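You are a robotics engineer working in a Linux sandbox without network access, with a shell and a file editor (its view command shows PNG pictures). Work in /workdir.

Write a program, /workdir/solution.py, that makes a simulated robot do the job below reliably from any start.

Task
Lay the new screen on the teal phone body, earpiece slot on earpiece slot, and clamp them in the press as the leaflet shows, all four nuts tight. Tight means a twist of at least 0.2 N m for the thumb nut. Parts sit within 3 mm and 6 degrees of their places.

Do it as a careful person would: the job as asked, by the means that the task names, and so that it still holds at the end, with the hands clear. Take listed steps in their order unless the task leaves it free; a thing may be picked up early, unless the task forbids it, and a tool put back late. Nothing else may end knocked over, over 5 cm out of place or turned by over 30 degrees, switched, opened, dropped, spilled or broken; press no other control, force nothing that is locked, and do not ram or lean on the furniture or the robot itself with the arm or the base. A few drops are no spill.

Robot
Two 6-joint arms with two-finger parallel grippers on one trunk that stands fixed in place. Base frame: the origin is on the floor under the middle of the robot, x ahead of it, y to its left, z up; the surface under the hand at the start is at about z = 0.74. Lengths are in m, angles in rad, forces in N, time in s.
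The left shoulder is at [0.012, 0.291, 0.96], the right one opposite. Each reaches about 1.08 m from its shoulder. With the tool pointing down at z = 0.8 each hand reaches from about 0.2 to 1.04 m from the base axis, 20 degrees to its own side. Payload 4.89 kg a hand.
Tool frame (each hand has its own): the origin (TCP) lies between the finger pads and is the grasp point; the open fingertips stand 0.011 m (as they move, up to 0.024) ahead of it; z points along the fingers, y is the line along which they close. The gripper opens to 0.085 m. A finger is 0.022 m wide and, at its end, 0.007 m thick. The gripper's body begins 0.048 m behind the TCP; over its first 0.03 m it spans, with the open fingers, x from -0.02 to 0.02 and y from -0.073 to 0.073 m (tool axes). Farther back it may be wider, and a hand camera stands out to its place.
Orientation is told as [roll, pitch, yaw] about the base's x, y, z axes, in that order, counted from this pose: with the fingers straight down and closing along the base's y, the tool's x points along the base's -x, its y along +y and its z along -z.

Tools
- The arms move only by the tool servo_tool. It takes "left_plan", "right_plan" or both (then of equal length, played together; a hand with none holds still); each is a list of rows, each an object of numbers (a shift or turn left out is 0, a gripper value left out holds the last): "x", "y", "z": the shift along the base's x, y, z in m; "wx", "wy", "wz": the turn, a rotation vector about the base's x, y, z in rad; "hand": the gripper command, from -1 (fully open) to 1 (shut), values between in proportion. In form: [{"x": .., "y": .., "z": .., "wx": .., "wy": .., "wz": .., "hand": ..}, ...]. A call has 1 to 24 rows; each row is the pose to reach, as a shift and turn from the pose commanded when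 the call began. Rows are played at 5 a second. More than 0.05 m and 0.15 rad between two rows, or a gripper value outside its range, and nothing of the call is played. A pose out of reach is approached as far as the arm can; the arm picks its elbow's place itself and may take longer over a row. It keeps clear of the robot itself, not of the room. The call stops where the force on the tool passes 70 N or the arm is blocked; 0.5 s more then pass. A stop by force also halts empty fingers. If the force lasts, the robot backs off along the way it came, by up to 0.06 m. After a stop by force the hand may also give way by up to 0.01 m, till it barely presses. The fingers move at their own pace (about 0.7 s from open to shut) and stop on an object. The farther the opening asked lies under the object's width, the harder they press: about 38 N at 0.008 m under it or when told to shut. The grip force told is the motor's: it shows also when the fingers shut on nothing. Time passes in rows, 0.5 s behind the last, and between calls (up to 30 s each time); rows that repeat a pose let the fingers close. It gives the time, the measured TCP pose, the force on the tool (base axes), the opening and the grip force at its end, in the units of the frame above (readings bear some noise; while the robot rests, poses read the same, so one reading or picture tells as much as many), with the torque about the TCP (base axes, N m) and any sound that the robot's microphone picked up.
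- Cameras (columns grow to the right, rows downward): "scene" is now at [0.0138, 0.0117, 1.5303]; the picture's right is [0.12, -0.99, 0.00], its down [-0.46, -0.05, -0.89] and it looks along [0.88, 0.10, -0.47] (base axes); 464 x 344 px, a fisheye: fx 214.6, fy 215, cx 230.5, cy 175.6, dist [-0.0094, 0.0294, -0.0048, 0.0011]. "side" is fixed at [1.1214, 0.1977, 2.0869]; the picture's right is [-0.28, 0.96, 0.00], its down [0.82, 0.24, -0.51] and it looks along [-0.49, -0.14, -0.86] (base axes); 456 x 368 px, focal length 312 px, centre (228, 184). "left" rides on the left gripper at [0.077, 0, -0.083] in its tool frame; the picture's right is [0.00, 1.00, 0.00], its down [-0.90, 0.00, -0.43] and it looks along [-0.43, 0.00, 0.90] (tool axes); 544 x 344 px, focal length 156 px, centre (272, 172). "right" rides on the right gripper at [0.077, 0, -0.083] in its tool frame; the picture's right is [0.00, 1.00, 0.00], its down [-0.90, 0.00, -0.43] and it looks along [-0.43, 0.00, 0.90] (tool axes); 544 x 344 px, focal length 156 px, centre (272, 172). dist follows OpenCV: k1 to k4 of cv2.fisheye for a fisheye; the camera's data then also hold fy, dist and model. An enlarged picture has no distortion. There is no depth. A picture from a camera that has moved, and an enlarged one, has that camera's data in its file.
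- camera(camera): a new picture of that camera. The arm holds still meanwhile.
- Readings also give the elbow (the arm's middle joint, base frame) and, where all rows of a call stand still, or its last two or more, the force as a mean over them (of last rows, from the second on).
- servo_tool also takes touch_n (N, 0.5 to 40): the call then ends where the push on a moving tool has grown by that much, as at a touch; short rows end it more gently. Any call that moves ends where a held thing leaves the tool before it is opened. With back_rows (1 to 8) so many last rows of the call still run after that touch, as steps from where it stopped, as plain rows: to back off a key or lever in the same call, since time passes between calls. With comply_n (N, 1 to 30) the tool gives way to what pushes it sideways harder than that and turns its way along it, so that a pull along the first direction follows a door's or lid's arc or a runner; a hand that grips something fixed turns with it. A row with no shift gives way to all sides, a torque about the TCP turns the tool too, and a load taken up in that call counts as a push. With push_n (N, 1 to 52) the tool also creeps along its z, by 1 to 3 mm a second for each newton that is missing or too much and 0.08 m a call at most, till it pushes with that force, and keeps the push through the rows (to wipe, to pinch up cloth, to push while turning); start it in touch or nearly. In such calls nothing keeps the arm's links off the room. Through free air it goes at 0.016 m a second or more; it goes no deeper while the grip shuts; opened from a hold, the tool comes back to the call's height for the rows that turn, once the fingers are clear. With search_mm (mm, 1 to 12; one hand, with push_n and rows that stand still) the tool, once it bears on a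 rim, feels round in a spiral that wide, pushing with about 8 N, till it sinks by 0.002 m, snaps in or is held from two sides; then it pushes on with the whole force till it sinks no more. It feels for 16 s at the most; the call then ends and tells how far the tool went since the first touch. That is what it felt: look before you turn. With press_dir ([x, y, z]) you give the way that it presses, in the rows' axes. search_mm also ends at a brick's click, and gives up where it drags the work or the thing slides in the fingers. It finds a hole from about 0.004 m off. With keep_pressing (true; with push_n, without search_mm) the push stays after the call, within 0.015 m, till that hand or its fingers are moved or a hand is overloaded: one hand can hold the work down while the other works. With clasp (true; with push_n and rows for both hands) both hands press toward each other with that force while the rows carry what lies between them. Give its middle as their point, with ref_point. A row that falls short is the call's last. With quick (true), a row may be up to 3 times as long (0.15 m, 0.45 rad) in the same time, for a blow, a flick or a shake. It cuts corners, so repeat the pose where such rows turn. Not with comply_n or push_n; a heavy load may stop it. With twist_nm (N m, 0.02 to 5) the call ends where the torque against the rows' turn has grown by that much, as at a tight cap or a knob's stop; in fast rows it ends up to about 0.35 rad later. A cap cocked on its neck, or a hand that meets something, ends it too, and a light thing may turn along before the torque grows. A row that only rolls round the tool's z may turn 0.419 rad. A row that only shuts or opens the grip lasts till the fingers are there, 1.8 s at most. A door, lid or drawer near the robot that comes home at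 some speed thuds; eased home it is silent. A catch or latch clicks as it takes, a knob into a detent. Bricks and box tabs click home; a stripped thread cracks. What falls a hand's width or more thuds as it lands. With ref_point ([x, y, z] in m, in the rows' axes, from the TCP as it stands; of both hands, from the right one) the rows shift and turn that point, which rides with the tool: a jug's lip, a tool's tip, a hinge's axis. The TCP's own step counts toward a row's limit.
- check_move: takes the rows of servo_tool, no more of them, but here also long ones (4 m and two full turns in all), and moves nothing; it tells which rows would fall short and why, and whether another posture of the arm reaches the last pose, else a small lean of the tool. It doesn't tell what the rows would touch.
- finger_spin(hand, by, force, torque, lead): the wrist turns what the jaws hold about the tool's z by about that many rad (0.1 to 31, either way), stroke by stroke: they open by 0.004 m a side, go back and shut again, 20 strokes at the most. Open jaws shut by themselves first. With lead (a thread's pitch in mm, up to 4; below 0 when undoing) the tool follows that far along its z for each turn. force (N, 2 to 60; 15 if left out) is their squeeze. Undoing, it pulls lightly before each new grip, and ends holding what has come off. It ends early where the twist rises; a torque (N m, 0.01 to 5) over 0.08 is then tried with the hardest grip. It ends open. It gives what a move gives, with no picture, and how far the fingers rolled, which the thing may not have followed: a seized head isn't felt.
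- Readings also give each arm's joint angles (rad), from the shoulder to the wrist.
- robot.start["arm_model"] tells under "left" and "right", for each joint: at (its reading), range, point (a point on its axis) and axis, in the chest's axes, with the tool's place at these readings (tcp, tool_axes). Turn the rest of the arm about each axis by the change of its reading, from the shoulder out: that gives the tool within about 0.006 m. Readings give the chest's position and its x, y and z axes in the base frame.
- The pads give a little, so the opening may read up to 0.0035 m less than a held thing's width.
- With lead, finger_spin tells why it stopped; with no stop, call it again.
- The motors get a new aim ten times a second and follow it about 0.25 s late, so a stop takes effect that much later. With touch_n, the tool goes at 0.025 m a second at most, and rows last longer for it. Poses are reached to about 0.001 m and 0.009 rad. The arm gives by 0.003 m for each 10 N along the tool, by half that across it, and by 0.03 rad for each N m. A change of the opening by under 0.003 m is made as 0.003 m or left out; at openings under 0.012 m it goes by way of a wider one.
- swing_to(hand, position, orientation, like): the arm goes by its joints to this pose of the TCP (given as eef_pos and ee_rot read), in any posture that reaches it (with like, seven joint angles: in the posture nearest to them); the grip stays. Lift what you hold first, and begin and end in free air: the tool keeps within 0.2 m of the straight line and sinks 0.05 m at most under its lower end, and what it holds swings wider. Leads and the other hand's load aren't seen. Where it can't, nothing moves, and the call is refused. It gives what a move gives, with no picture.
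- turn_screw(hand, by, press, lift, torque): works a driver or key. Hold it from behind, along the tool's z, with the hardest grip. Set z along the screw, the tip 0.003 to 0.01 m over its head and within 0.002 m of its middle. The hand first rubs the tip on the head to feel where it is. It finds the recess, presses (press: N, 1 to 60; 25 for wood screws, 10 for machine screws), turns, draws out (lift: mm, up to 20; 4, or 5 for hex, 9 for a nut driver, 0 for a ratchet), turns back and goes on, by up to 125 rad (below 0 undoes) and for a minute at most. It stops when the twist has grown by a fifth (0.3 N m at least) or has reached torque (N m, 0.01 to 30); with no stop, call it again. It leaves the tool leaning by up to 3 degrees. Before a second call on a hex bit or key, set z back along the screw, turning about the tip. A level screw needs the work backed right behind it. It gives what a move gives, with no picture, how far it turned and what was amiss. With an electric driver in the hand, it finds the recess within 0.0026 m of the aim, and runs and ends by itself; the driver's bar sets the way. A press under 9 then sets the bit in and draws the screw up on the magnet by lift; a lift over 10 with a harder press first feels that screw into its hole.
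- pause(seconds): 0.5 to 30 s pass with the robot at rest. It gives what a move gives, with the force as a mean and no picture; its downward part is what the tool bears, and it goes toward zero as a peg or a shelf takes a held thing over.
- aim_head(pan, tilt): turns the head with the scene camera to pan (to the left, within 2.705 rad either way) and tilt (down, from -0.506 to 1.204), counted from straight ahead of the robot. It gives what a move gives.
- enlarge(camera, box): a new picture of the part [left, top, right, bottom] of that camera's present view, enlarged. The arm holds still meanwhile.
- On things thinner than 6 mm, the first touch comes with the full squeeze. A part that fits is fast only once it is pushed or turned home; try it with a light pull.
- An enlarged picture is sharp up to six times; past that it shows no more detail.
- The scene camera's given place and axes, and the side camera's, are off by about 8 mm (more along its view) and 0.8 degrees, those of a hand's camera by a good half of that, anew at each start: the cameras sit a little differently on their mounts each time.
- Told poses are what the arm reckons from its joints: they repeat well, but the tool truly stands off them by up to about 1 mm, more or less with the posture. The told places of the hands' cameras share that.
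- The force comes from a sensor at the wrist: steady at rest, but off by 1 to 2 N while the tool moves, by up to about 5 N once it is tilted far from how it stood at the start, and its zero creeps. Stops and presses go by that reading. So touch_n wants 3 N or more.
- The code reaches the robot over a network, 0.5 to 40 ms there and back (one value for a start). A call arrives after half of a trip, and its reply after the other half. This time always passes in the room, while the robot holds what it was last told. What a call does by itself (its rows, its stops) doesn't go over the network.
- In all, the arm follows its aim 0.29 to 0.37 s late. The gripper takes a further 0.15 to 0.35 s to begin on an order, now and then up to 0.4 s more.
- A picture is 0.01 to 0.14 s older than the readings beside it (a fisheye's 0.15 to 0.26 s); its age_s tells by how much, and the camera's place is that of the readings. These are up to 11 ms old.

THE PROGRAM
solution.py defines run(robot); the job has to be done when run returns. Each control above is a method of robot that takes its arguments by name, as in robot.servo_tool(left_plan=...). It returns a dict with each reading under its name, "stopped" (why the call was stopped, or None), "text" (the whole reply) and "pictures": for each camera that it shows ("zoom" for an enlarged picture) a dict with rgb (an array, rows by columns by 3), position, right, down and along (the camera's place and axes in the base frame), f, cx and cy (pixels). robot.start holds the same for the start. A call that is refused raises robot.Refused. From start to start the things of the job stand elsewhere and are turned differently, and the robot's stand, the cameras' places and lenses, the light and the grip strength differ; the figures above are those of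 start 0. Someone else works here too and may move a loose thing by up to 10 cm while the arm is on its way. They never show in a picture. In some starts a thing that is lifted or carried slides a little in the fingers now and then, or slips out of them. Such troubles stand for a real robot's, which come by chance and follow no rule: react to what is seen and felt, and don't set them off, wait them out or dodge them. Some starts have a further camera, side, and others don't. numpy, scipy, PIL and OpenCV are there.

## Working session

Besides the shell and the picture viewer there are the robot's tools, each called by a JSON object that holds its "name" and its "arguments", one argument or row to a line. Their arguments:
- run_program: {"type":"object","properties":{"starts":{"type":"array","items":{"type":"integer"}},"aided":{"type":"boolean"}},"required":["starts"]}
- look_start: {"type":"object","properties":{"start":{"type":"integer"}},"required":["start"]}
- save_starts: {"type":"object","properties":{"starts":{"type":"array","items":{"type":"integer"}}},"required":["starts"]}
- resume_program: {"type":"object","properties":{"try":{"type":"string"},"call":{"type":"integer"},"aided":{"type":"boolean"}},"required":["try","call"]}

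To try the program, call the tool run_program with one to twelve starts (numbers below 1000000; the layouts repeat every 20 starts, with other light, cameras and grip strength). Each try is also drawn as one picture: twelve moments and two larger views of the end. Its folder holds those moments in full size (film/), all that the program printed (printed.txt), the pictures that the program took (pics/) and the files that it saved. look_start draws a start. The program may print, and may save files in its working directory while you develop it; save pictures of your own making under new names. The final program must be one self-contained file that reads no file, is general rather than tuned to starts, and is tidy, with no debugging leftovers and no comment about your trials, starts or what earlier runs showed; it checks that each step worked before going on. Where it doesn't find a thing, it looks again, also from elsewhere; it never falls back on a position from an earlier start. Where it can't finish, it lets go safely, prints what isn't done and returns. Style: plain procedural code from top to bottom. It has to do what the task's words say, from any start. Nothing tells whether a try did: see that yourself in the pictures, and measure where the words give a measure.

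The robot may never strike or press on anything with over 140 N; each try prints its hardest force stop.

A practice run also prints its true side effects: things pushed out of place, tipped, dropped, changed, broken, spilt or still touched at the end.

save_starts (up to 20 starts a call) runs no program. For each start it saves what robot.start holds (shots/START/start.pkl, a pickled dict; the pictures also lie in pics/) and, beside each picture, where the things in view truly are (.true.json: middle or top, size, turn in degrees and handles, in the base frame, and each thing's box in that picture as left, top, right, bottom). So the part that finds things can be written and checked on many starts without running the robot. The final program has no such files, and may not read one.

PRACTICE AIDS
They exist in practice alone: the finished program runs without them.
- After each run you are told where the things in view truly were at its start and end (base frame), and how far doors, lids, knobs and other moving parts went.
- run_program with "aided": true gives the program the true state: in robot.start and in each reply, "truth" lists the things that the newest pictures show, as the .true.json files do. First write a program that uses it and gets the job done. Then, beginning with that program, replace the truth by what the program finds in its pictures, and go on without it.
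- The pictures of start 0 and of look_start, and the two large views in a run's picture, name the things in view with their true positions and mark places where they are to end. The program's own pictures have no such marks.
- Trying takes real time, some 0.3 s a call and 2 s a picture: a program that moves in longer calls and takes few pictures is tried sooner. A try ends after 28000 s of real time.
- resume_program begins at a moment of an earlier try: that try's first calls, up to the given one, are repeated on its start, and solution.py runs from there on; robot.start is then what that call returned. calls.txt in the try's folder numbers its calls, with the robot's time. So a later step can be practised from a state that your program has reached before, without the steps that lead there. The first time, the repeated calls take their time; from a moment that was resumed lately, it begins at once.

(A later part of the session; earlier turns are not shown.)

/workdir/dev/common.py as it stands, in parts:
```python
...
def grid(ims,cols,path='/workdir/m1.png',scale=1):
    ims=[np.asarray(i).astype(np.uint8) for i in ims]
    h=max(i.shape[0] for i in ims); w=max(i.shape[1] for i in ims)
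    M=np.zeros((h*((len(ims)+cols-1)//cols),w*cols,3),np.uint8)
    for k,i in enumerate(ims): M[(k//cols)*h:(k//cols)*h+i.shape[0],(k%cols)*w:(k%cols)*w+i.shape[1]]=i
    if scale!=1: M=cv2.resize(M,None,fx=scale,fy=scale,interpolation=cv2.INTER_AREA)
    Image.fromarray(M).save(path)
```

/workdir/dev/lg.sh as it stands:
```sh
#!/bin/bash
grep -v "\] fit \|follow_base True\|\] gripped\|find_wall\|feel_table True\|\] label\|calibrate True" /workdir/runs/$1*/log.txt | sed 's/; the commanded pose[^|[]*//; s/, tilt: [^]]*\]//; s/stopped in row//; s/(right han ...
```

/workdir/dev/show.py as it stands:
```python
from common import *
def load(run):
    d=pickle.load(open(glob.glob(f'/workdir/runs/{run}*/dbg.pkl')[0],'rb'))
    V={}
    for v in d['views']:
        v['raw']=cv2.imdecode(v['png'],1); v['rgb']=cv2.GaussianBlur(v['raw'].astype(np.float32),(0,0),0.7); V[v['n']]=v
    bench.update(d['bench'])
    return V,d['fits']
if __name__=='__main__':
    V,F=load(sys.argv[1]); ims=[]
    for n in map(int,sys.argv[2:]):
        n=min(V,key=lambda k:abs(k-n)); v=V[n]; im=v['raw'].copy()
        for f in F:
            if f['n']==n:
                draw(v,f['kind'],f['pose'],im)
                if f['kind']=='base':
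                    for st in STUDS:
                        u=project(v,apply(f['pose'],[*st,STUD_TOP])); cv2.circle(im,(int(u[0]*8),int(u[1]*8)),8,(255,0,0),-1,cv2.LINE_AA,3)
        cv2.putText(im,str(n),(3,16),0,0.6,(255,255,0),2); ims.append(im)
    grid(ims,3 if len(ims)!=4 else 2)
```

```bash
cd /workdir; dev/lg.sh 024_start97 200 | awk '/PLACED plate/{p=1} p' | sed 's/| w.*//' | cut -c1-200 | head -70
```

```text
[154 t213] PLACED plate 
[158 t217] locate sleeve True 1.0 [0. 0. 0.] [ 566.6 -145.6  740.5] vs truth [-0.4 -0.6  1. ] tilt 0 
[158 t217] plan sleeve [ 0.  0. 15.] [ 0.6994 -0.2206  0.754 ] 
[163 t227] lifted sleeve 
[165 t231] INJECT DROP sleeve 4 4 [ 0.6983 -0.2205  0.8519] 
[166 t231] TRUTH [([0.654, -0.211, 0.784], -152.0, 90), ([0.765, -0.362, 0.751], -111.0, 0), ([0.446, -0.254, 0.751], -149.0, 0), ([0.78, -0.205, 0.751], -124.0, 0)] 
[172 t235] locate lying sleeve False 0.5 [ 2. -0.  0.] [ 671.5 -233.2  767.6] vs truth [ 17.5 -22.6  -8.4] tilt 90 
[182 t247] survey bar523,-346 bar441,-342 nut554,-80 nut474,-183 nut438,46 nut782,-92 sle446,-254 sle779,-206 sle764,-363 sle557,154 
[186 t254] locate sleeve True 1.0 [0. 0. 0.] [ 779.6 -205.9  739.4] vs truth [-0.4 -0.9 -0.1] tilt 0 
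[186 t254] plan sleeve [0. 0. 0.] [ 0.6994 -0.2202  0.754 ] 
[191 t263] lifted sleeve 
[193 t264] slide sleeve 0.9683 0.1284 [ 0.3032 -0.112  -0.5826] 0.3556 
[196 t268] put sleeve 0.0005 
[203 t273] locate sleeve True 0.8915 [ 0.  0. -0.] [ 699.4 -220.3  753.5] vs truth [ 0.4 -0.3  0. ] tilt 0 
[203 t273] PLACED sleeve 
[207 t277] locate sleeve True 1.0 [0. 0. 0.] [ 765.2 -363.   738.8] vs truth [ 0.2 -1.  -0.7] tilt 0 
[207 t277] plan sleeve [0. 0. 0.] [ 0.6105 -0.1403  0.754 ] 
[212 t287] lifted sleeve 
[214 t291] INJECT DROP sleeve 10 13 [ 0.6104 -0.141   0.8521] 
[215 t291] TRUTH [([0.654, -0.212, 0.784], -151.0, 90), ([0.607, -0.201, 0.761], 14.0, 90), ([0.446, -0.254, 0.751], -149.0, 0), ([0.699, -0.22, 0.765], -114.0, 0)] 
[221 t297] locate sleeve False 0.0 [-97.  12.  95.] [ 615.6 -131.9  771. ] vs truth [-2.7 67.8  8.5] tilt 90 
[231 t309] survey bar523,-346 bar441,-342 nut554,-81 nut474,-182 nut438,47 nut782,-92 sle445,-255 sle607,154 sle557,154 
[235 t317] locate sleeve True 0.969 [0. 0. 0.] [ 445.9 -255.   739.2] vs truth [-0.1 -1.  -0.3] tilt 0 
[235 t317] plan sleeve [0. 0. 0.] [ 0.6107 -0.14    0.754 ] 
[241 t327] lifted sleeve 
[243 t330] slide sleeve 0.9841 0.0432 [-0.0562  0.0108  0.2058] -0.2147 
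[248 t336] put sleeve 0.0001 
[255 t343] locate sleeve True 0.8915 [ 0.  0. 90.] [ 610.6 -140.2  754.1] vs truth [ 0.6 -0.2  0.6] tilt 0 
[255 t343] PLACED sleeve 
[259 t346] locate lying sleeve False 0.5625 [-1. 20. 87.] [586.9 201.6 721.5] vs truth [-23.1 344.3 -36. ] tilt 0 
[269 t360] survey bar523,-346 bar441,-344 nut554,-81 nut474,-182 nut439,47 nut782,-92 sle557,154 sle507,154 
[273 t368] locate lying sleeve False 0.5833 [-1. 10. 87.] [581.8 197.  734.8] vs truth [-28.2 338.3 -22.3] tilt 0 
[283 t382] survey bar523,-346 bar441,-344 nut554,-81 nut474,-183 nut782,-92 nut438,46 sle507,154 sle713,-240 
[287 t390] locate lying sleeve False 0.5625 [-2. 14. 83.] [532.4 196.4 733.5] vs truth [-77.6 338.4 -23.7] tilt 0 
[297 t405] survey bar523,-346 bar441,-344 nut474,-182 nut554,-80 nut783,-92 nut438,46 sle606,-193 sle871,-328 
[302 t414] locate lying sleeve True 1.0 [  0.  -1. 104.] [ 607.4 -201.6  752.8] vs truth [ 0.4 -0.7 -0.2] tilt 90 
[302 t414] NO ROOM sleeve 
[307 t421] locate lying sleeve True 0.9688 [ -0.   1. 104.] [ 607.3 -201.9  753.3] vs truth [ 0.3 -0.8  0.3] tilt 90 
[307 t421] NO ROOM sleeve 
[312 t426] locate lying sleeve True 1.0 [ -0.  -3. 105.] [ 607.4 -200.8  752.8] vs truth [ 0.5 -0.3 -0.2] tilt 90 
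[312 t426] NO ROOM sleeve 
[317 t430] locate lying sleeve True 1.0 [ -0.  -1. 104.] [ 607.2 -201.5  753.9] vs truth [ 0.3 -0.7  0.9] tilt 90 
[317 t430] NO ROOM sleeve 
[322 t435] locate lying sleeve True 0.9792 [ -0.   0. 104.] [ 607.6 -201.6  752.8] vs truth [ 0.6 -0.5 -0.2] tilt 90 
[322 t435] NO ROOM sleeve 
[327 t439] locate lying sleeve True 1.0 [  0.   1. 104.] [ 607.3 -201.5  753.7] vs truth [ 0.2 -0.4  0.7] tilt 90 
[327 t439] NO ROOM sleeve 
[332 t444] locate lying sleeve True 0.9688 [ -0.   1. 104.] [ 607.3 -201.6  753.3] vs truth [ 0.3 -0.5  0.3] tilt 90 
[332 t444] NO ROOM sleeve 
[337 t449] locate lying sleeve True 1.0 [ -0.  -0. 104.] [ 607.7 -201.6  752.4] vs truth [ 0.7 -0.7 -0.6] tilt 90 
[337 t449] NO ROOM sleeve 
[342 t454] locate lying sleeve True 1.0 [ -0.   0. 104.] [ 607.4 -201.6  752.8] vs truth [ 0.4 -0.6 -0.2] tilt 90 
[342 t454] NO ROOM sleeve 
[347 t458] locate lying sleeve True 0.9479 [ -0.   1. 104.] [ 607.  -201.8  754.2] vs truth [ 0.  -0.7  1.2] tilt 90 
[347 t458] NO ROOM sleeve 
[352 t463] locate lying sleeve True 1.0 [ -0.  -1. 104.] [ 607.5 -201.4  752.8] vs truth [ 0.5 -0.5 -0.2] tilt 90 
[352 t463] NO ROOM sleeve 
[357 t468] locate lying sleeve True 0.9896 [  0.  -0. 104.] [ 607.2 -201.6  753.6] vs truth [ 0.2 -0.6  0.6] tilt 90 
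[357 t468] NO ROOM sleeve 
[362 t473] locate lying sleeve True 0.875 [  0.  -1. 104.] [ 607.4 -201.4  752.1] vs truth [ 0.4 -0.5 -0.9] tilt 90 
[362 t473] NO ROOM sleeve 
[367 t479] locate lying sleeve True 1.0 [  0.  -1. 104.] [ 607.5 -201.4  752.7] vs truth [ 0.6 -0.5 -0.3] tilt 90 
[367 t479] NO ROOM sleeve 
[372 t484] locate lying sleeve True 0.9375 [ -0.   1. 104.] [ 607.3 -202.   754.1] vs truth [ 0.2 -0.9  1.1] tilt 90 
[372 t484] NO ROOM sleeve 
[377 t489] locate lying sleeve True 1.0 [ -0.  -0. 104.] [ 607.2 -201.6  753.1] vs truth [ 0.2 -0.6  0.1] tilt 90 
[377 t489] NO ROOM sleeve 
[382 t493] locate lying sleeve True 1.0 [  0.   0. 104.] [ 607.4 -201.8  753.4] vs truth [ 0.4 -0.8  0.4] tilt 90 
[382 t493] NO ROOM sleeve 
[387 t498] locate lying sleeve True 0.9688 [ -0.   1. 104.] [ 607.  -201.9  753.6] vs truth [ 0.  -0.8  0.6] tilt 90 
```

```bash
cd /workdir; dev/lg.sh 024_start92 200 | awk '/PLACED plate/{p=1} p' | sed 's/| w.*//' | grep -v "\] slide\|\] lifted" | cut -c1-170 | head -90
```

```text
[185 t269] PLACED plate 
[189 t271] locate sleeve True 0.935 [0. 0. 0.] [ 618.1 -160.9  740. ] vs truth [-0.9  0.1  0.5] tilt 0 
[189 t271] plan sleeve [0. 0. 0.] [ 0.779  -0.2674  0.7541] 
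[196 t282] INJECT DROP sleeve 4 5 [ 0.7784 -0.2673  0.851 ] 
[197 t282] TRUTH [([0.584, -0.166, 0.751], -92.0, 0), ([0.869, -0.214, 0.751], 141.0, 0), ([0.549, -0.142, 0.751], -177.0, 0), ([0.746, -0.247, 0.788], 98.0, 0)] 
[203 t286] locate lying sleeve False 0.4896 [ 0. -3.  2.] [ 752.5 -280.8  766. ] vs truth [  6.2 -33.9 -14. ] tilt 0 
[213 t297] survey bar608,-426 bar536,-434 nut635,-251 nut640,-308 nut552,-344 nut635,-534 sle869,-213 sle547,-141 sle583,-165 sle656,104 
[217 t303] locate sleeve True 0.9922 [0. 0. 0.] [ 869.1 -213.3  740.1] vs truth [0.1 0.7 0.6] tilt 0 
[217 t303] plan sleeve [0. 0. 0.] [ 0.7794 -0.2671  0.7541] 
[229 t318] put sleeve -0.0 
[236 t323] locate sleeve True 0.8984 [0. 0. 1.] [ 780.1 -267.7  752.4] vs truth [ 0.1  0.3 -1.1] tilt 0 
[236 t323] PLACED sleeve 
[240 t327] locate sleeve True 0.9919 [0. 0. 0.] [ 583.9 -166.1  740.3] vs truth [-0.1 -0.1  0.8] tilt 0 
[240 t327] plan sleeve [0. 0. 0.] [ 0.6899 -0.1882  0.7541] 
[247 t340] INJECT DROP sleeve 5 13 [ 0.6568 -0.1817  0.8478] 
[248 t340] TRUTH [([0.625, -0.175, 0.751], -60.0, 0), ([0.78, -0.268, 0.765], 145.0, 0), ([0.549, -0.142, 0.751], -177.0, 0), ([0.746, -0.247, 0.788], 98.0, 0)] 
[253 t345] locate sleeve True 1.0 [0. 0. 0.] [ 625.  -174.8  740.2] vs truth [0.  0.2 0.7] tilt 0 
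[253 t345] plan sleeve [0. 0. 0.] [ 0.6899 -0.1882  0.7541] 
[265 t362] put sleeve 0.0003 
[272 t369] locate sleeve True 0.9225 [ 0.  0. 91.] [ 690.1 -188.2  754. ] vs truth [0.1 0.8 0.5] tilt 0 
[272 t369] PLACED sleeve 
[276 t373] locate sleeve True 1.0 [0. 0. 0.] [ 548.9 -141.5  740.1] vs truth [-0.1  0.5  0.6] tilt 0 
[276 t373] plan sleeve [ 0.  0. 30.] [ 0.6906 -0.2684  0.7541] 
[283 t388] INJECT DROP sleeve 15 17 [ 0.6913 -0.2679  0.8507] 
[284 t388] TRUTH [([0.69, -0.189, 0.765], 20.0, 0), ([0.78, -0.268, 0.765], 145.0, 0), ([0.656, -0.256, 0.751], 65.0, 0), ([0.746, -0.247, 0.788], 98.0, 0)] 
[290 t394] locate sleeve True 1.0 [0. 0. 0.] [ 656.5 -255.2  740. ] vs truth [0.5 0.8 0.5] tilt 0 
[290 t394] plan sleeve [  0.   0. -15.] [ 0.6907 -0.2687  0.7541] 
[302 t413] put sleeve -0.0002 
[309 t420] locate sleeve True 0.9389 [   0.    0. -104.] [ 691.2 -268.3  753.7] vs truth [0.2 0.7 0.2] tilt 0 
[309 t420] PLACED sleeve 
[313 t423] locate lying sleeve False 0.5625 [-2. 35. 86.] [634.4 145.7 737.4] vs truth [-55.6 339.3 -21. ] tilt 0 
[323 t438] survey bar609,-424 bar537,-434 nut635,-249 nut640,-307 nut553,-343 nut636,-534 sle707,104 
[327 t446] locate lying sleeve False 0.5833 [-0. 18. 89.] [709.7 103.  735.8] vs truth [ 19.7 294.4 -21.6] tilt 0 
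[337 t462] survey bar607,-424 bar535,-432 nut636,-249 nut639,-307 nut553,-343 nut635,-534 sle795,-258 
[341 t470] locate lying sleeve True 0.6875 [ 1. -8.  3.] [ 753.5 -280.9  766.1] vs truth [-27.6 -13.    9. ] tilt 0 
[341 t470] NO ROOM sleeve 
[346 t477] locate lying sleeve False 0.4688 [  1. -20.   1.] [ 756.  -280.9  765.6] vs truth [-26.8 -13.1   8.1] tilt 0 
[356 t491] survey bar609,-424 bar537,-434 nut636,-250 nut640,-308 nut553,-343 nut636,-534 sle803,-258 
[360 t499] locate lying sleeve False 0.2205 [ 12. -39.  66.] [ 777.7 -268.   767.8] vs truth [-2.9 -5.1  8.9] tilt 0 
[370 t510] survey bar607,-424 bar537,-434 nut636,-249 nut639,-306 nut553,-343 nut636,-534 sle681,148 
[374 t519] locate lying sleeve False 0.5417 [ -3. -36. 107.] [709.  109.9 736. ] vs truth [ 19.9 294.3 -22.5] tilt 0 
[384 t538] survey bar609,-424 bar537,-434 nut636,-249 nut640,-307 nut553,-342 nut636,-534 sle657,104 
[388 t548] locate lying sleeve False 0.5417 [-0. -4. 91.] [659.4 106.5 736.9] vs truth [-30.6 295.  -20.2] tilt 0 
[398 t562] survey bar607,-424 bar537,-434 nut636,-249 nut640,-307 nut553,-343 nut635,-534 sle705,104 
[402 t571] locate lying sleeve False 0.5 [  0. -22.  99.] [710.  108.9 733.9] vs truth [ 20.5 295.  -23.7] tilt 0 
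[412 t586] survey bar609,-424 bar537,-434 nut637,-249 nut640,-307 nut552,-343 nut636,-533 sle795,-252 
[416 t594] locate lying sleeve False 0.4792 [ -3. -34. 129.] [ 773.3 -259.   770.8] vs truth [-4.3  5.2 12.4] tilt 0 
[426 t607] survey bar609,-424 bar537,-434 nut635,-249 nut640,-307 nut553,-342 nut636,-534 sle683,150 
[430 t616] locate lying sleeve False 0.6042 [ 0. 14. 82.] [680.9 147.2 735.2] vs truth [ -8.8 338.1 -22. ] tilt 0 
[440 t633] survey bar607,-424 bar537,-434 nut636,-249 nut640,-307 nut553,-343 nut635,-534 sle657,106 
[444 t643] locate lying sleeve False 0.5521 [ 2. 20. 86.] [659.1 102.4 736.7] vs truth [-30.4 294.1 -20.7] tilt 0 
[454 t660] survey bar609,-424 bar537,-434 nut636,-249 nut640,-307 nut553,-342 nut636,-534 sle707,106 
[458 t669] locate lying sleeve True 0.5833 [ 4. 34. 78.] [680.1 146.  736.6] vs truth [ -8.5 339.2 -21.8] tilt 0 
[458 t669] plan lying sleeve [ 3.  2. 76.] [ 0.5656 -0.0339  0.7675] 
[470 t695] locate lying sleeve True 0.5938 [ -0.  -3. 173.] [562.  -35.6 751.4] vs truth [-127.6  153.3   -5.6] tilt 0 
[470 t695] push [-0. 16. -8.] [-0.0594  0.0081] 
[479 t713] locate lying sleeve False 0.5625 [  0.  -4. 172.] [505.9 -29.2 744.3] vs truth [-183.6  159.8  -12.7] tilt 0 
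[489 t726] survey bar607,-424 bar537,-434 nut636,-249 nut640,-307 nut553,-343 nut636,-534 sle761,162 
[493 t735] locate lying sleeve False 0.5521 [ 11. -18. 100.] [766.2 169.  729. ] vs truth [ 78.1 355.9 -28.5] tilt 0 
[503 t752] survey bar609,-424 bar537,-434 nut636,-249 nut640,-307 nut554,-343 nut635,-534 sle795,-256 
[507 t760] locate lying sleeve True 0.7031 [ 1. -6.  2.] [ 753.5 -280.9  765.4] vs truth [-27.4 -13.1   8.4] tilt 0 
[507 t760] NO ROOM sleeve 
[512 t766] locate lying sleeve False 0.4792 [  0. -20.  -1.] [ 755.8 -281.1  765.8] vs truth [-27.  -13.1   8.3] tilt 0 
[522 t780] survey bar607,-424 bar537,-434 nut636,-249 nut640,-307 nut553,-342 nut635,-534 sle801,-258 
[526 t788] locate lying sleeve True 0.6354 [-28.  81.  79.] [ 782.3 -273.6  765.7] vs truth [-0.   2.   1.8] tilt 0 
[526 t788] push [  0.   0. -11.] [-0.0118 -0.0588] 
[536 t803] locate lying sleeve True 0.7188 [ 4. 89. 24.] [ 771.3 -272.9  766.6] vs truth [-0.2 -0.1  1.8] tilt 0 
[536 t803] NO ROOM sleeve 
[541 t811] locate lying sleeve True 0.6979 [ 8. 85. 28.] [ 772.1 -272.7  770.7] vs truth [0.5 0.1 6.4] tilt 0 
[541 t811] push [  0.  24. -62.] [-0.0796 -0.042 ] 
[551 t830] locate lying sleeve True 0.7083 [27. 89. 47.] [ 769.5 -274.2  765.6] vs truth [0.1 0.6 0.7] tilt 0 
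[551 t830] push [-0.  8. 47.] [-0.0611 -0.0661] 
[561 t847] locate lying sleeve True 0.7188 [56. 90. 76.] [ 767.6 -275.8  766.3] vs truth [ 0.1 -0.1  1.3] tilt 0 
[561 t847] push [ 0. 32. 76.] [-0.0218 -0.0873] 
[571 t868] locate lying sleeve False 0.5 [-13.  58.   0.] [ 773.3 -274.2  766.7] vs truth [4.9 0.6 5.9] tilt 0 
[581 t882] survey bar608,-425 bar536,-433 nut636,-251 nut640,-309 nut553,-343 nut634,-535 sle706,103 
[585 t891] locate lying sleeve False 0.5625 [ -1. -15.  92.] [706.1 107.9 735.6] vs truth [ 16.1 295.8 -21.6] tilt 0 
[595 t905] survey bar608,-425 bar536,-435 nut636,-250 nut639,-308 nut553,-344 nut635,-534 sle790,-263 
[599 t913] locate lying sleeve True 0.6774 [  1.   6. 179.] [ 747.8 -285.7  765.2] vs truth [-27.9 -12.6   8.2] tilt 0 
[599 t913] NO ROOM sleeve 
[604 t918] locate lying sleeve False 0.5208 [ -0.  20. 178.] [ 750.9 -285.3  764.8] vs truth [-26.8 -12.3   7.3] tilt 0 
[614 t931] survey bar537,-433 bar609,-425 nut635,-249 nut640,-307 nut553,-342 nut636,-534 sle797,-263 
[618 t940] locate lying sleeve False 0.4375 [-46.  74.  55.] [ 777.6 -278.3  766.5] vs truth [0.9 2.3 3.1] tilt 0 
[628 t954] survey bar607,-425 bar535,-433 nut636,-250 nut639,-307 nut553,-343 nut635,-534 sle657,105 
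[632 t964] locate lying sleeve False 0.5521 [ 2. 21. 85.] [659.4 102.1 736. ] vs truth [-30.2 294.9 -21.5] tilt 0 
[642 t978] survey bar609,-425 bar537,-435 nut636,-250 nut640,-308 nut553,-343 nut636,-534 sle795,-287 
[642 t978] TROUBLE the sleeve is not in its place 
```

```bash
cd /workdir; for s in 83 86 89; do echo == $s; dev/lg.sh 024_start$s 200 | awk '/PLACED plate/{p=1} p' | sed 's/| w.*//; s/ t[0-9]*\]/]/' | grep -v "\] slide\|\] lifted\|\] plan\|\] put\|INJECT\|SOUND" | grep -v "locate [a-z]* True [01].[0-9]* \[ *-*[0-2]\. *-*[0-2]\. " | sed 's/survey.* \(\(nut\|sle\)[0-9,-]* *\)$/survey ..\1/' | cut -c1-150 | head -48; done
```

```text
== 83
[151] PLACED plate 
[163] TRUTH [([0.876, -0.104, 0.751], 146.0, 0), ([0.745, -0.328, 0.765], -66.0, 0), ([0.884, -0.448, 0.751], 0.0, 0), ([0.641, -0.195, 0.751], -57.0,
[199] PLACED sleeve 
[213] TRUTH [([0.876, -0.104, 0.751], 146.0, 0), ([0.794, -0.083, 0.767], -96.0, 0), ([0.76, -0.326, 0.765], -64.0, 0), ([0.81, -0.233, 0.765], -39.0,
[238] PLACED sleeve 
[250] TRUTH [([0.765, -0.238, 0.765], -144.0, 0), ([0.794, -0.083, 0.767], -96.0, 0), ([0.76, -0.326, 0.765], -64.0, 0), ([0.845, -0.242, 0.765], -126
[256] PLACED sleeve 
[268] TRUTH [([0.765, -0.238, 0.765], -144.0, 0), ([0.806, -0.168, 0.751], 131.0, 114), ([0.76, -0.326, 0.765], -64.0, 0), ([0.845, -0.242, 0.765], -1
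[274] locate lying sleeve False 0.4062 [  1.  -1. 176.] [ 849.5 -308.4  765.8] vs truth [  4.6 -66.3   8.8] tilt 0 
[284] survey ..sle806,-167 
[288] locate sleeve True 0.9667 [-11.  64.  74.] [ 805.6 -178.5  745.9] vs truth [ 0.2 -0.1 -0.1] tilt 114 
[292] STOP servo_tool  3 : the held thing left the tool[0.807, -0.168, 0.8303] 
[298] locate lying sleeve True 1.0 [  0. -11.  92.] [ 806.3 -168.7  740.3] vs truth [-0.6  1.7  1.1] tilt 90 
[298] push [  0.  32. -88.] [-0.02   -0.0007] 
[307] locate lying sleeve True 1.0 [-0.  0. 86.] [ 797.4 -171.2  740.1] vs truth [-0.6 -0.1  1.1] tilt 90 
[338] PLACED sleeve 
[354] STOP servo_tool  3 : SANK[0.7632, -0.2813, 0.8018] 
[354] search 0.0002  3 : SANK
[355] off [-2.5395  0.5509 -1.4214] [-0.2799 -1.8402 -0.3964] 
[362] locate bar True 0.785 [  3.  -1. -95.] [ 763.4 -281.1  776.6] vs truth [ 0.2  1.  -0.4] tilt 0 
[362] PLACED bar 
[366] push [  0. -32. -80.] [-0.0151  0.0887] 
[383] TRUTH [([0.636, -0.509, 0.749], -45.0, 6), ([0.763, -0.282, 0.781], -4.0, 0)] 
[388] locate bar False 0.0 [-91. -13.  50.] [ 729.4 -407.8  748.3] vs truth [ -36.7 -123.2  -32.8] tilt 0 
[398] survey ..nut539,-58 
[402] locate bar True 0.8214 [-6. -3. 45.] [ 636.2 -508.1  744.7] vs truth [-0.3  1.  -0.3] tilt 6 
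[428] off [ 2.2774 -0.6683 -0.6262] [-0.1163  0.1568 -0.1989] 
[435] PLACED bar 
[449] TRUTH [([0.74, -0.327, 0.764], -176.0, 33), ([0.541, -0.216, 0.747], 27.0, 0), ([0.562, -0.341, 0.747], -71.0, 0), ([0.539, -0.058, 0.747], -51.
[455] locate nut True 0.9437 [31.  5.  2.] [ 739.  -323.2  758.2] vs truth [-0.4  0.1  0.2] tilt 33 
[459] missed nut 
[467] locate nut False 0.5474 [64. 23. 21.] [ 736.8 -323.   761.5] vs truth [-1.8  1.5 -1.7] tilt 90 
[477] survey ..nut748,-342 
[500] PLACED nut 
[512] TRUTH [([0.742, -0.33, 0.766], -169.0, 90), ([0.691, -0.229, 0.747], 153.0, 180), ([0.761, -0.326, 0.797], 80.0, 0), ([0.539, -0.058, 0.747], -5
[518] locate nut False 0.0 [-11.  16.  -6.] [ 846.5 -240.5  752.3] vs truth [ 87.5  86.5 -38.1] tilt 0 
[528] survey ..nut749,-341 
[532] locate nut False 0.8016 [0. 0. 0.] [ 690.6 -228.8  734.2] vs truth [-0.4  0.2 -5.8] tilt 180 
[542] survey ..nut730,-317 
[547] locate nut False 0.0 [0. 0. 0.] [ 729.7 -319.5  783.9] vs truth [-12.3  10.5  24.9] tilt 90 
[557] survey ..nut733,-348 
[561] locate nut False 0.0 [-50. -27.  16.] [ 737.3 -348.2  776.7] vs truth [ -8.1 -13.6  14.8] tilt 90 
[571] survey  
[581] survey ..nut538,-58 
[602] PLACED nut 
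[612] survey  
[622] survey  
[632] survey  
== 86
[151] PLACED plate 
[173] PLACED sleeve 
[185] TRUTH [([0.477, -0.295, 0.751], 53.0, 0), ([0.665, -0.226, 0.765], -65.0, 0), ([0.767, 0.012, 0.751], 22.0, 0), ([0.577, -0.151, 0.765], 160.0, 
[208] PLACED sleeve 
[234] PLACED sleeve 
[246] TRUTH [([0.578, -0.216, 0.765], -39.0, 0), ([0.665, -0.226, 0.765], -65.0, 0), ([0.769, -0.021, 0.747], -103.0, 90), ([0.587, -0.137, 0.765], -1
[252] locate lying sleeve False 0.4167 [ -0.  -8. 172.] [ 652.4 -129.7  767.2] vs truth [66.5  7.1 10.1] tilt 0 
[262] survey ..sle770,-21 
[266] locate lying sleeve True 0.9479 [  0.   1. 166.] [769.4 -20.  739.4] vs truth [0.3 1.  0.4] tilt 90 
[297] PLACED sleeve 
[312] off [-2.009  -0.1397  0.6213] [-0.2824  2.9861 -0.5988] 
[315] TRUTH [([0.465, -0.398, 0.744], -20.0, 0), ([0.621, -0.221, 0.781], 83.0, 0)] 
[321] locate bar False 0.517 [ -5.  -0. 173.] [ 627.9 -221.   777.3] vs truth [ 6.9 -0.4  0.2] tilt 0 
[331] survey ..nut445,52 
[336] locate bar True 0.7287 [ 10.   3. 172.] [ 620.5 -221.9  776.7] vs truth [-0.7 -0.1 -0.4] tilt 0 
[339] missed bar 
[346] PLACED bar 
[358] STOP servo_tool  4 : the held thing left the tool[0.4651, -0.3969, 0.8412] 
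[371] TRUTH [([0.485, -0.343, 0.744], -9.0, 0), ([0.621, -0.222, 0.781], 83.0, 0)] 
[376] locate bar False 0.0 [  0.   0. 125.] [ 542.  -266.8  748.6] vs truth [-79.  -44.8 -28.4] tilt 0 
[386] survey ..nut445,52 
[390] locate bar True 0.8263 [-7. -0. 81.] [ 487.1 -343.1  739. ] vs truth [ 1.6  0.  -1. ] tilt 0 
[417] off [ 2.6204 -0.2588  2.7202] [ 0.2915 -5.3093 -0.5417] 
[426] STOP servo_tool  3 : SANK[0.6322, -0.1417, 0.802] 
[426] search 0.0009  3 : SANK
[427] off [ 2.758  -0.5487  2.4982] [-0.2301 -5.1559  0.386 ] 
[435] search -0.001 None 
[436] off [ 2.4888 -1.366   1.7661] [ 0.9806 -4.1058 -0.5326] 
[444] off [1.3897 0.6364 1.3581] [-0.2173  0.0755  0.1658] 
[451] PLACED bar 
[473] PLACED nut 
[485] TRUTH [([0.546, -0.142, 0.747], 146.0, 0), ([0.665, -0.226, 0.797], -54.0, 0), ([0.434, -0.094, 0.747], 78.0, 0), ([0.445, 0.051, 0.747], -162.0
[491] locate nut False 0.0 [ 0.  0. 83.] [ 583.8 -134.6  758.5] vs truth [37.8  7.4 18.5] tilt 0 
[501] survey ..nut445,52 
[524] PLACED nut 
[536] TRUTH [([0.586, -0.137, 0.797], 92.0, 0), ([0.665, -0.226, 0.797], -54.0, 0), ([0.497, -0.222, 0.75], 26.0, 42), ([0.445, 0.051, 0.747], -162.0,
[541] locate nut False 0.0 [ 96.   0. -81.] [ 570.7 -199.6  775.1] vs truth [-22.2 -63.7 -22.6] tilt 0 
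[551] survey ..nut445,53 
[555] locate nut True 0.9437 [ 34. -21.  -7.] [ 500.4 -218.   744.2] vs truth [ 0.9  0.3 -0.4] tilt 42 
[567] locate nut True 0.9155 [ 39. -12.  -7.] [699.2  18.6 761.2] vs truth [-0.4  0.3  0.5] tilt 42 
[571] STOP servo_tool  3 : the held thing left the tool[0.6976, 0.0138, 0.8261] 
[577] locate nut False 0.5298 [71.  2. 19.] [699.   18.9 758.7] vs truth [-4.7  0.7 -7. ] tilt 90 
[587] survey ..nut713,21 
[610] PLACED nut 
[614] locate nut False 0.473 [48.  1. 10.] [707.1  22.8 745.8] vs truth [  2.1   5.7 -17.5] tilt 90 
[624] survey  
[634] survey  
[644] survey  
== 89
[160] PLACED plate 
[167] missed sleeve 
[173] locate sleeve False 0.0 [0. 0. 0.] [835.7 -75.7 740.1] vs truth [-9.3 78.3  0.6] tilt 0 
[183] survey ..sle538,61 
[205] PLACED sleeve 
[222] STOP servo_tool  3 : SANK[0.7003, -0.13, 0.7941] 
[222] search -0.0085  3 : SANK
[229] PLACED sleeve 
[241] TRUTH [([0.791, -0.208, 0.765], -62.0, 0), ([0.626, -0.168, 0.747], -39.0, 90), ([0.701, -0.13, 0.765], -156.0, 0), ([0.54, 0.06, 0.751], 164.0,
[247] locate sleeve False 0.0 [-34.  19. -89.] [ 691.3 -210.3  755.8] vs truth [ 71.8 -45.2  17.8] tilt 90 
[257] survey ..sle705,155 
[274] search -0.0087 None 
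[281] PLACED sleeve 
[285] locate lying sleeve False 0.3958 [ -1. -31.  82.] [707.5 160.1 736.6] vs truth [  6.8 286.1 -21.5] tilt 0 
[295] survey ..sle607,157 
[299] locate lying sleeve False 0.5729 [-0.  3. 89.] [580.4 198.6 736.5] vs truth [-119.6  329.   -20.5] tilt 0 
[309] survey ..sle629,-165 
[313] locate lying sleeve True 0.8854 [-0. -1. 51.] [ 625.8 -167.2  740.7] vs truth [-0.3  0.7  1.7] tilt 90 
[313] push [   0.   48. -129.] [0.0127 0.0154] 
[324] locate lying sleeve True 0.9583 [-0. -0. 51.] [ 626.2 -167.4  739. ] vs truth [0.2 0.6 0. ] tilt 90 
[324] push [  0.  24. -40.] [-0.0127 -0.0154] 
[333] locate lying sleeve True 0.8958 [ 0. -8. 50.] [ 616.7 -175.7  739. ] vs truth [ 0.   0.4 -0. ] tilt 90 
[333] push [ -0.  48. -40.] [-0.0128 -0.0154] 
[342] locate lying sleeve True 0.8542 [-0. -1. 49.] [ 615.2 -177.   739.6] vs truth [ 0.1 -0.1  0.6] tilt 90 
[342] push [   0.   48. -131.] [0.0262 0.0302] 
[353] locate lying sleeve True 0.8958 [-0. -0. 49.] [ 620.  -171.6  739.7] vs truth [-0.1  0.3  0.7] tilt 90 
[353] push [ -0.  48. -41.] [0.0263 0.0301] 
[362] locate lying sleeve True 0.7604 [ 0. -1. 59.] [ 629.6 -156.   740. ] vs truth [-0.5  0.9  1. ] tilt 90 
[362] push [   0.   48. -121.] [0.0102 0.0172] 
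[373] locate lying sleeve True 0.7604 [ 0. -2. 60.] [ 629.8 -155.7  739.7] vs truth [-0.3  1.   0.7] tilt 90 
[373] push [  0.   8. -30.] [0.0203 0.0345] 
[382] locate lying sleeve True 0.9688 [-0. -1. 61.] [ 648.4 -122.3  739.7] vs truth [-0.7  0.6  0.7] tilt 90 
[403] TRUTH [([0.791, -0.208, 0.765], -62.0, 0), ([0.655, -0.005, 0.759], -179.0, 180), ([0.7, -0.13, 0.765], -157.0, 0), ([0.702, -0.21, 0.765], 48.0
[408] locate sleeve False 0.0 [ 70. -21.   8.] [727.  -65.1 747.7] vs truth [ 27.   54.  -13.7] tilt 0 
[418] survey ..sle653,-3 
[441] PLACED sleeve 
[458] STOP servo_tool  3 : SANK[0.7456, -0.2079, 0.8023] 
[458] search -0.0001  3 : SANK
[459] off [ 0.0096  0.5567 -0.2899] [ 0.2346 -1.1325  0.0217] 
[466] locate bar True 0.7386 [  -5.   -1. -179.] [ 745.4 -207.9  777.8] vs truth [-0.6  0.8  0.8] tilt 0 
[466] PLACED bar 
[478] TRUTH [([0.59, -0.358, 0.744], 16.0, 0), ([0.746, -0.209, 0.781], 91.0, 0)] 
[483] locate bar False 0.0 [ 39.  -9. 127.] [ 648.3 -278.5  748.7] vs truth [60.6 80.6  7.7] tilt 0 
[493] survey ..nut882,-133 
[510] STOP servo_tool  3 : SANK[0.7434, -0.1284, 0.8017] 
[510] search -0.0015  3 : SANK
[511] off [-2.9796  0.5928  1.5021] [ 0.0456  4.1737 -0.7937] 
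[519] STOP servo_tool  3 : SANK[0.7436, -0.1281, 0.8016] 
```

```bash
cd /workdir; for r in runs/*; do f=$r/log.txt; [ -f $f ] || continue; grep -B3 "left the\|slipped\|leaves" $f | grep -v "\] fit \|follow_base" | grep "STOP\|lifted" | sed 's/| w.*//' | cut -c1-200 | sed "s|^|${r##*/} |"; done | head -70
```

```text
009_start22 [39 t62] STOP servo_tool stopped in row 4 (right hand): the held thing left the tool; the commanded pose is now the measured one 
009_start22 [364 t538] STOP servo_tool stopped in row 4 (right hand): the held thing left the tool; the commanded pose is now the measured one 
009_start22 [388 t564] STOP servo_tool stopped in row 4 (right hand): the held thing left the tool; the commanded pose is now the measured one 
011_start26 [84 t116] STOP servo_tool stopped in row 1 (right hand): the held thing left the tool; the commanded pose is now the measured one [0.6992, 0.0148, 0.775] 
012_start26 [45 t172] STOP servo_tool stopped in row 1 (right hand): the held thing left the tool; the commanded pose is now the measured one [0.7009, 0.0172, 0.7772] 
012_start26 [53 t184] STOP servo_tool stopped in row 1 (right hand): the held thing left the tool; the commanded pose is now the measured one [0.6915, 0.0167, 0.7788] 
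012_start26 [69 t207] STOP servo_tool stopped in row 1 (right hand): the held thing left the tool; the commanded pose is now the measured one [0.691, 0.0176, 0.7792] 
019_start29 [197 t268] STOP servo_tool stopped in row 4 (right hand): the held thing left the tool; the commanded pose is now the measured one [0.6088, -0.3986, 0.8396] 
019_start36 [221 t301] STOP servo_tool stopped in row 4 (right hand): the held thing left the tool; the commanded pose is now the measured one [0.5119, -0.4831, 0.8411] 
019_start42 [315 t722] STOP servo_tool stopped in row 2 (right hand): the held thing left the tool; the commanded pose is now the measured one [0.6187, -0.1463, 0.8397] 
019_start42 [323 t732] STOP servo_tool stopped in row 2 (right hand): the held thing left the tool; the commanded pose is now the measured one [0.606, -0.1468, 0.8405] 
019_start46 [108 t153] lifted plate 
019_start46 [109 t155] STOP servo_tool stopped in row 6 (right hand): the held thing left the tool; the commanded pose is now the measured one [0.6859, -0.3241, 0.8345] 
021_start62 [275 t416] STOP servo_tool stopped in row 3 (right hand): the held thing left the tool; the commanded pose is now the measured one [0.7129, -0.3349, 0.8107] 
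022_start62 [190 t307] STOP servo_tool stopped in row 4 (right hand): the held thing left the tool; the commanded pose is now the measured one [0.4802, -0.0955, 0.7697] 
022_start62 [235 t370] STOP servo_tool stopped in row 4 (right hand): the held thing left the tool; the commanded pose is now the measured one [0.4806, -0.0951, 0.7638] 
022_start62 [280 t434] STOP servo_tool stopped in row 6 (right hand): the held thing left the tool; the commanded pose is now the measured one [0.4815, -0.0911, 0.7629] 
023_start63 [108 t170] STOP servo_tool stopped in row 4 (right hand): the held thing left the tool; the commanded pose is now the measured one [0.7051, -0.0794, 0.8399] 
023_start63 [177 t290] STOP servo_tool stopped in row 3 (right hand): the held thing left the tool; the commanded pose is now the measured one [0.7094, -0.1957, 0.8027] 
023_start63 [412 t668] lifted plate 
023_start63 [413 t670] STOP servo_tool stopped in row 9 (right hand): the held thing left the tool; the commanded pose is now the measured one [0.7341, -0.2079, 0.8358] 
023_start63 [439 t714] lifted plate 
023_start63 [440 t715] STOP servo_tool stopped in row 6 (right hand): the held thing left the tool; the commanded pose is now the measured one [0.682, -0.1505, 0.8378] 
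023_start63 [464 t756] STOP servo_tool stopped in row 4 (right hand): the held thing left the tool; the commanded pose is now the measured one [0.6133, -0.0769, 0.8402] 
023_start65 [137 t211] lifted body 
023_start65 [139 t215] STOP servo_tool stopped in row 10 (right hand): the held thing left the tool; the commanded pose is now the measured one [0.5606, -0.0926, 0.7911] 
023_start69 [330 t523] STOP servo_tool stopped in row 4 (right hand): the held thing left the tool; the commanded pose is now the measured one [0.8563, -0.2691, 0.8258] 
024_start83 [292 t384] STOP servo_tool stopped in row 3 (right hand): the held thing left the tool; the commanded pose is now the measured one [0.807, -0.168, 0.8303] 
024_start86 [358 t490] STOP servo_tool stopped in row 4 (right hand): the held thing left the tool; the commanded pose is now the measured one [0.4651, -0.3969, 0.8412] 
024_start86 [571 t811] STOP servo_tool stopped in row 3 (right hand): the held thing left the tool; the commanded pose is now the measured one [0.6976, 0.0138, 0.8261] 
024_start89 [137 t187] STOP servo_tool stopped in row 4 (right hand): the held thing left the tool; the commanded pose is now the measured one [0.8274, -0.3806, 0.8397] 
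```

```bash
cd /workdir; for s in 82; do echo == $s; dev/lg.sh 024_start$s 200 | awk '/PLACED plate/{p=1} p' | sed 's/| w.*//; s/ t[0-9]*\]/]/' | grep -v "\] slide\|\] lifted\|\] plan\|INJECT\|SOUND" | grep -v "locate sleeve True [01].[0-9]* \[ *-*[0-2]\. *-*[0-2]\. " | sed 's/survey.* \(\(nut\|sle\)[0-9,-]* *\)$/survey ..\1/' | cut -c1-140 | head -75; done
```

```text
== 82
[152] PLACED plate 
[164] TRUTH [([0.618, -0.288, 0.751], -176.0, 0), ([0.493, -0.002, 0.751], -34.0, 0), ([0.445, 0.011, 0.751], 171.0, 0)] 
[170] locate lying sleeve False 0.5312 [ 0. -5. 93.] [ 684.2 -232.3  763.1] vs truth [66.3 55.  20. ] tilt 0 
[180] survey ..sle444,11 
[196] put sleeve -0.0005 
[203] PLACED sleeve 
[218] put sleeve 0.0002 
[225] PLACED sleeve 
[237] TRUTH [([0.534, -0.076, 0.751], -49.0, 0), ([0.617, -0.145, 0.765], -150.0, 0), ([0.445, 0.011, 0.751], 171.0, 0)] 
[242] locate sleeve False 0.0 [  0.   0. -55.] [ 569.7 -140.2  747.9] vs truth [-47.3   4.8  -5.6] tilt 0 
[252] survey ..sle534,-75 
[268] put sleeve 0.0135 
[269] STOP servo_tool  3 : SANK[0.6176, -0.2248, 0.7948] 
[269] search -0.0076  3 : SANK
[276] PLACED sleeve 
[288] TRUTH [([0.706, -0.223, 0.765], -83.0, 0), ([0.619, -0.226, 0.765], -144.0, 0), ([0.617, -0.145, 0.765], -150.0, 0), ([0.688, -0.132, 
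[305] put sleeve 0.0266 
[306] search -0.0124 None 
[313] PLACED sleeve 
[317] locate bar True 0.8511 [-0. -1. 90.] [ 569.2 -407.8  740.4] vs truth [-0.8  0.1  0.4] tilt 0 
[325] TRUTH [([0.587, -0.335, 0.749], -175.0, 90), ([0.489, -0.411, 0.744], -2.0, 0)] 
[330] locate bar False 0.0 [ 45.  28. 172.] [ 631.3 -277.2  757.6] vs truth [43.4 60.8 11.1] tilt 90 
[340] survey ..nut438,-223 
[344] locate bar True 0.775 [ 4.  0. 88.] [ 488.8 -411.3  740.2] vs truth [ 0.1 -0.3  0.1] tilt 0 
[356] put bar 0.004 
[357] STOP servo_tool  3 : SANK[0.6621, -0.2246, 0.8042] 
[357] search 0.0021  3 : SANK
[358] off [-2.3918  0.7371  2.6606] [0.5025 4.0013 0.1351] 
[365] put bar 0.0164 
[366] STOP servo_tool  3 : SANK[0.6621, -0.225, 0.8035] 
[366] search 0.0019  3 : SANK
[367] off [-2.7318  0.9752  3.1612] [-0.423   5.9546 -0.3679] 
[373] put bar 0.0063 
[374] search 0.0031 None 
[375] off [-0.9459  0.66    4.9289] [-0.6522  7.6224 -1.8007] 
[383] put bar 0.0042 
[384] STOP servo_tool  3 : SANK[0.6629, -0.2258, 0.8043] 
[384] search 0.0035  3 : SANK
[385] off [0.0414 0.9946 3.4508] [-0.9969  1.3527 -0.4355] 
[393] put bar 0.0152 
[394] STOP servo_tool  3 : SANK[0.6631, -0.2241, 0.8046] 
[394] search 0.0038  3 : SANK
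[395] off [-1.3582  0.611   5.4737] [ 0.3522  4.9246 -1.3681] 
[397] STOP servo_tool  14 : the arm was blocked[0.4986, -0.4035, 0.837] 
[403] locate bar True 0.8883 [-1. -1. 94.] [ 498.4 -399.4  740. ] vs truth [-0.7 -0.5  0. ] tilt 0 
[413] put bar 0.0058 
[414] STOP servo_tool  3 : SANK[0.6615, -0.2248, 0.804] 
[414] search 0.0031  3 : SANK
[415] off [-2.0299  0.8171  3.062 ] [ 0.5188  0.4808 -0.014 ] 
[422] put bar 0.0172 
[423] STOP servo_tool  3 : SANK[0.6626, -0.2244, 0.8044] 
[423] search 0.005  3 : SANK
[424] off [-0.8194  0.3252  4.7122] [0.0516 2.0137 0.0216] 
[431] put bar 0.02 
[432] STOP servo_tool  3 : SANK[0.6639, -0.2245, 0.8047] 
[432] search 0.0059  3 : SANK
[433] off [0.0489 0.4594 5.5818] [-0.0396  0.845   0.0255] 
[441] put bar 0.0059 
[442] STOP servo_tool  3 : SANK[0.6649, -0.2256, 0.8048] 
[442] search 0.0058  3 : SANK
[443] off [-0.165   1.3177  5.9698] [-0.3725  0.1634 -0.408 ] 
[451] put bar 0.0045 
[452] STOP servo_tool  3 : SANK[0.6631, -0.2243, 0.8047] 
[452] search 0.0044  3 : SANK
[453] off [ 0.8081 -0.0942  5.1375] [-0.4902  1.9435 -0.363 ] 
[462] locate bar True 0.8351 [-1. -1. 94.] [ 499.  -398.8  740.2] vs truth [-0.1  0.1  0.2] tilt 0 
[474] put bar 0.0056 
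[475] search 0.0021 None 
[476] off [-2.3672 -0.2186  4.5443] [-0.4472  7.9435 -1.1655] 
[482] put bar 0.0056 
[483] search 0.004 None 
[484] off [-1.5911 -0.295   6.0348] [-0.4102  7.4667 -1.4933] 
[492] put bar 0.0176 
[493] STOP servo_tool  3 : SANK[0.6594, -0.2235, 0.8042] 
[493] search 0.0043  3 : SANK
```

```bash
cd /workdir/dev; python3 - <<'E'
from show import *
ims=[]
for run,ns in (('024_start83',(454,466,531)),('024_start86',(554,576,265)),('024_start97',(169,299)),('024_start92',(200,))):
    V,F=load(run)
    for n in ns:
        n=min(V,key=lambda k:abs(k-n)); im=V[n]['raw'].copy(); cv2.putText(im,run[-2:]+' '+str(n),(3,16),0,0.6,(255,255,0),2); ims.append(im)
grid(ims,3)
E
```

```text
(no output)
```

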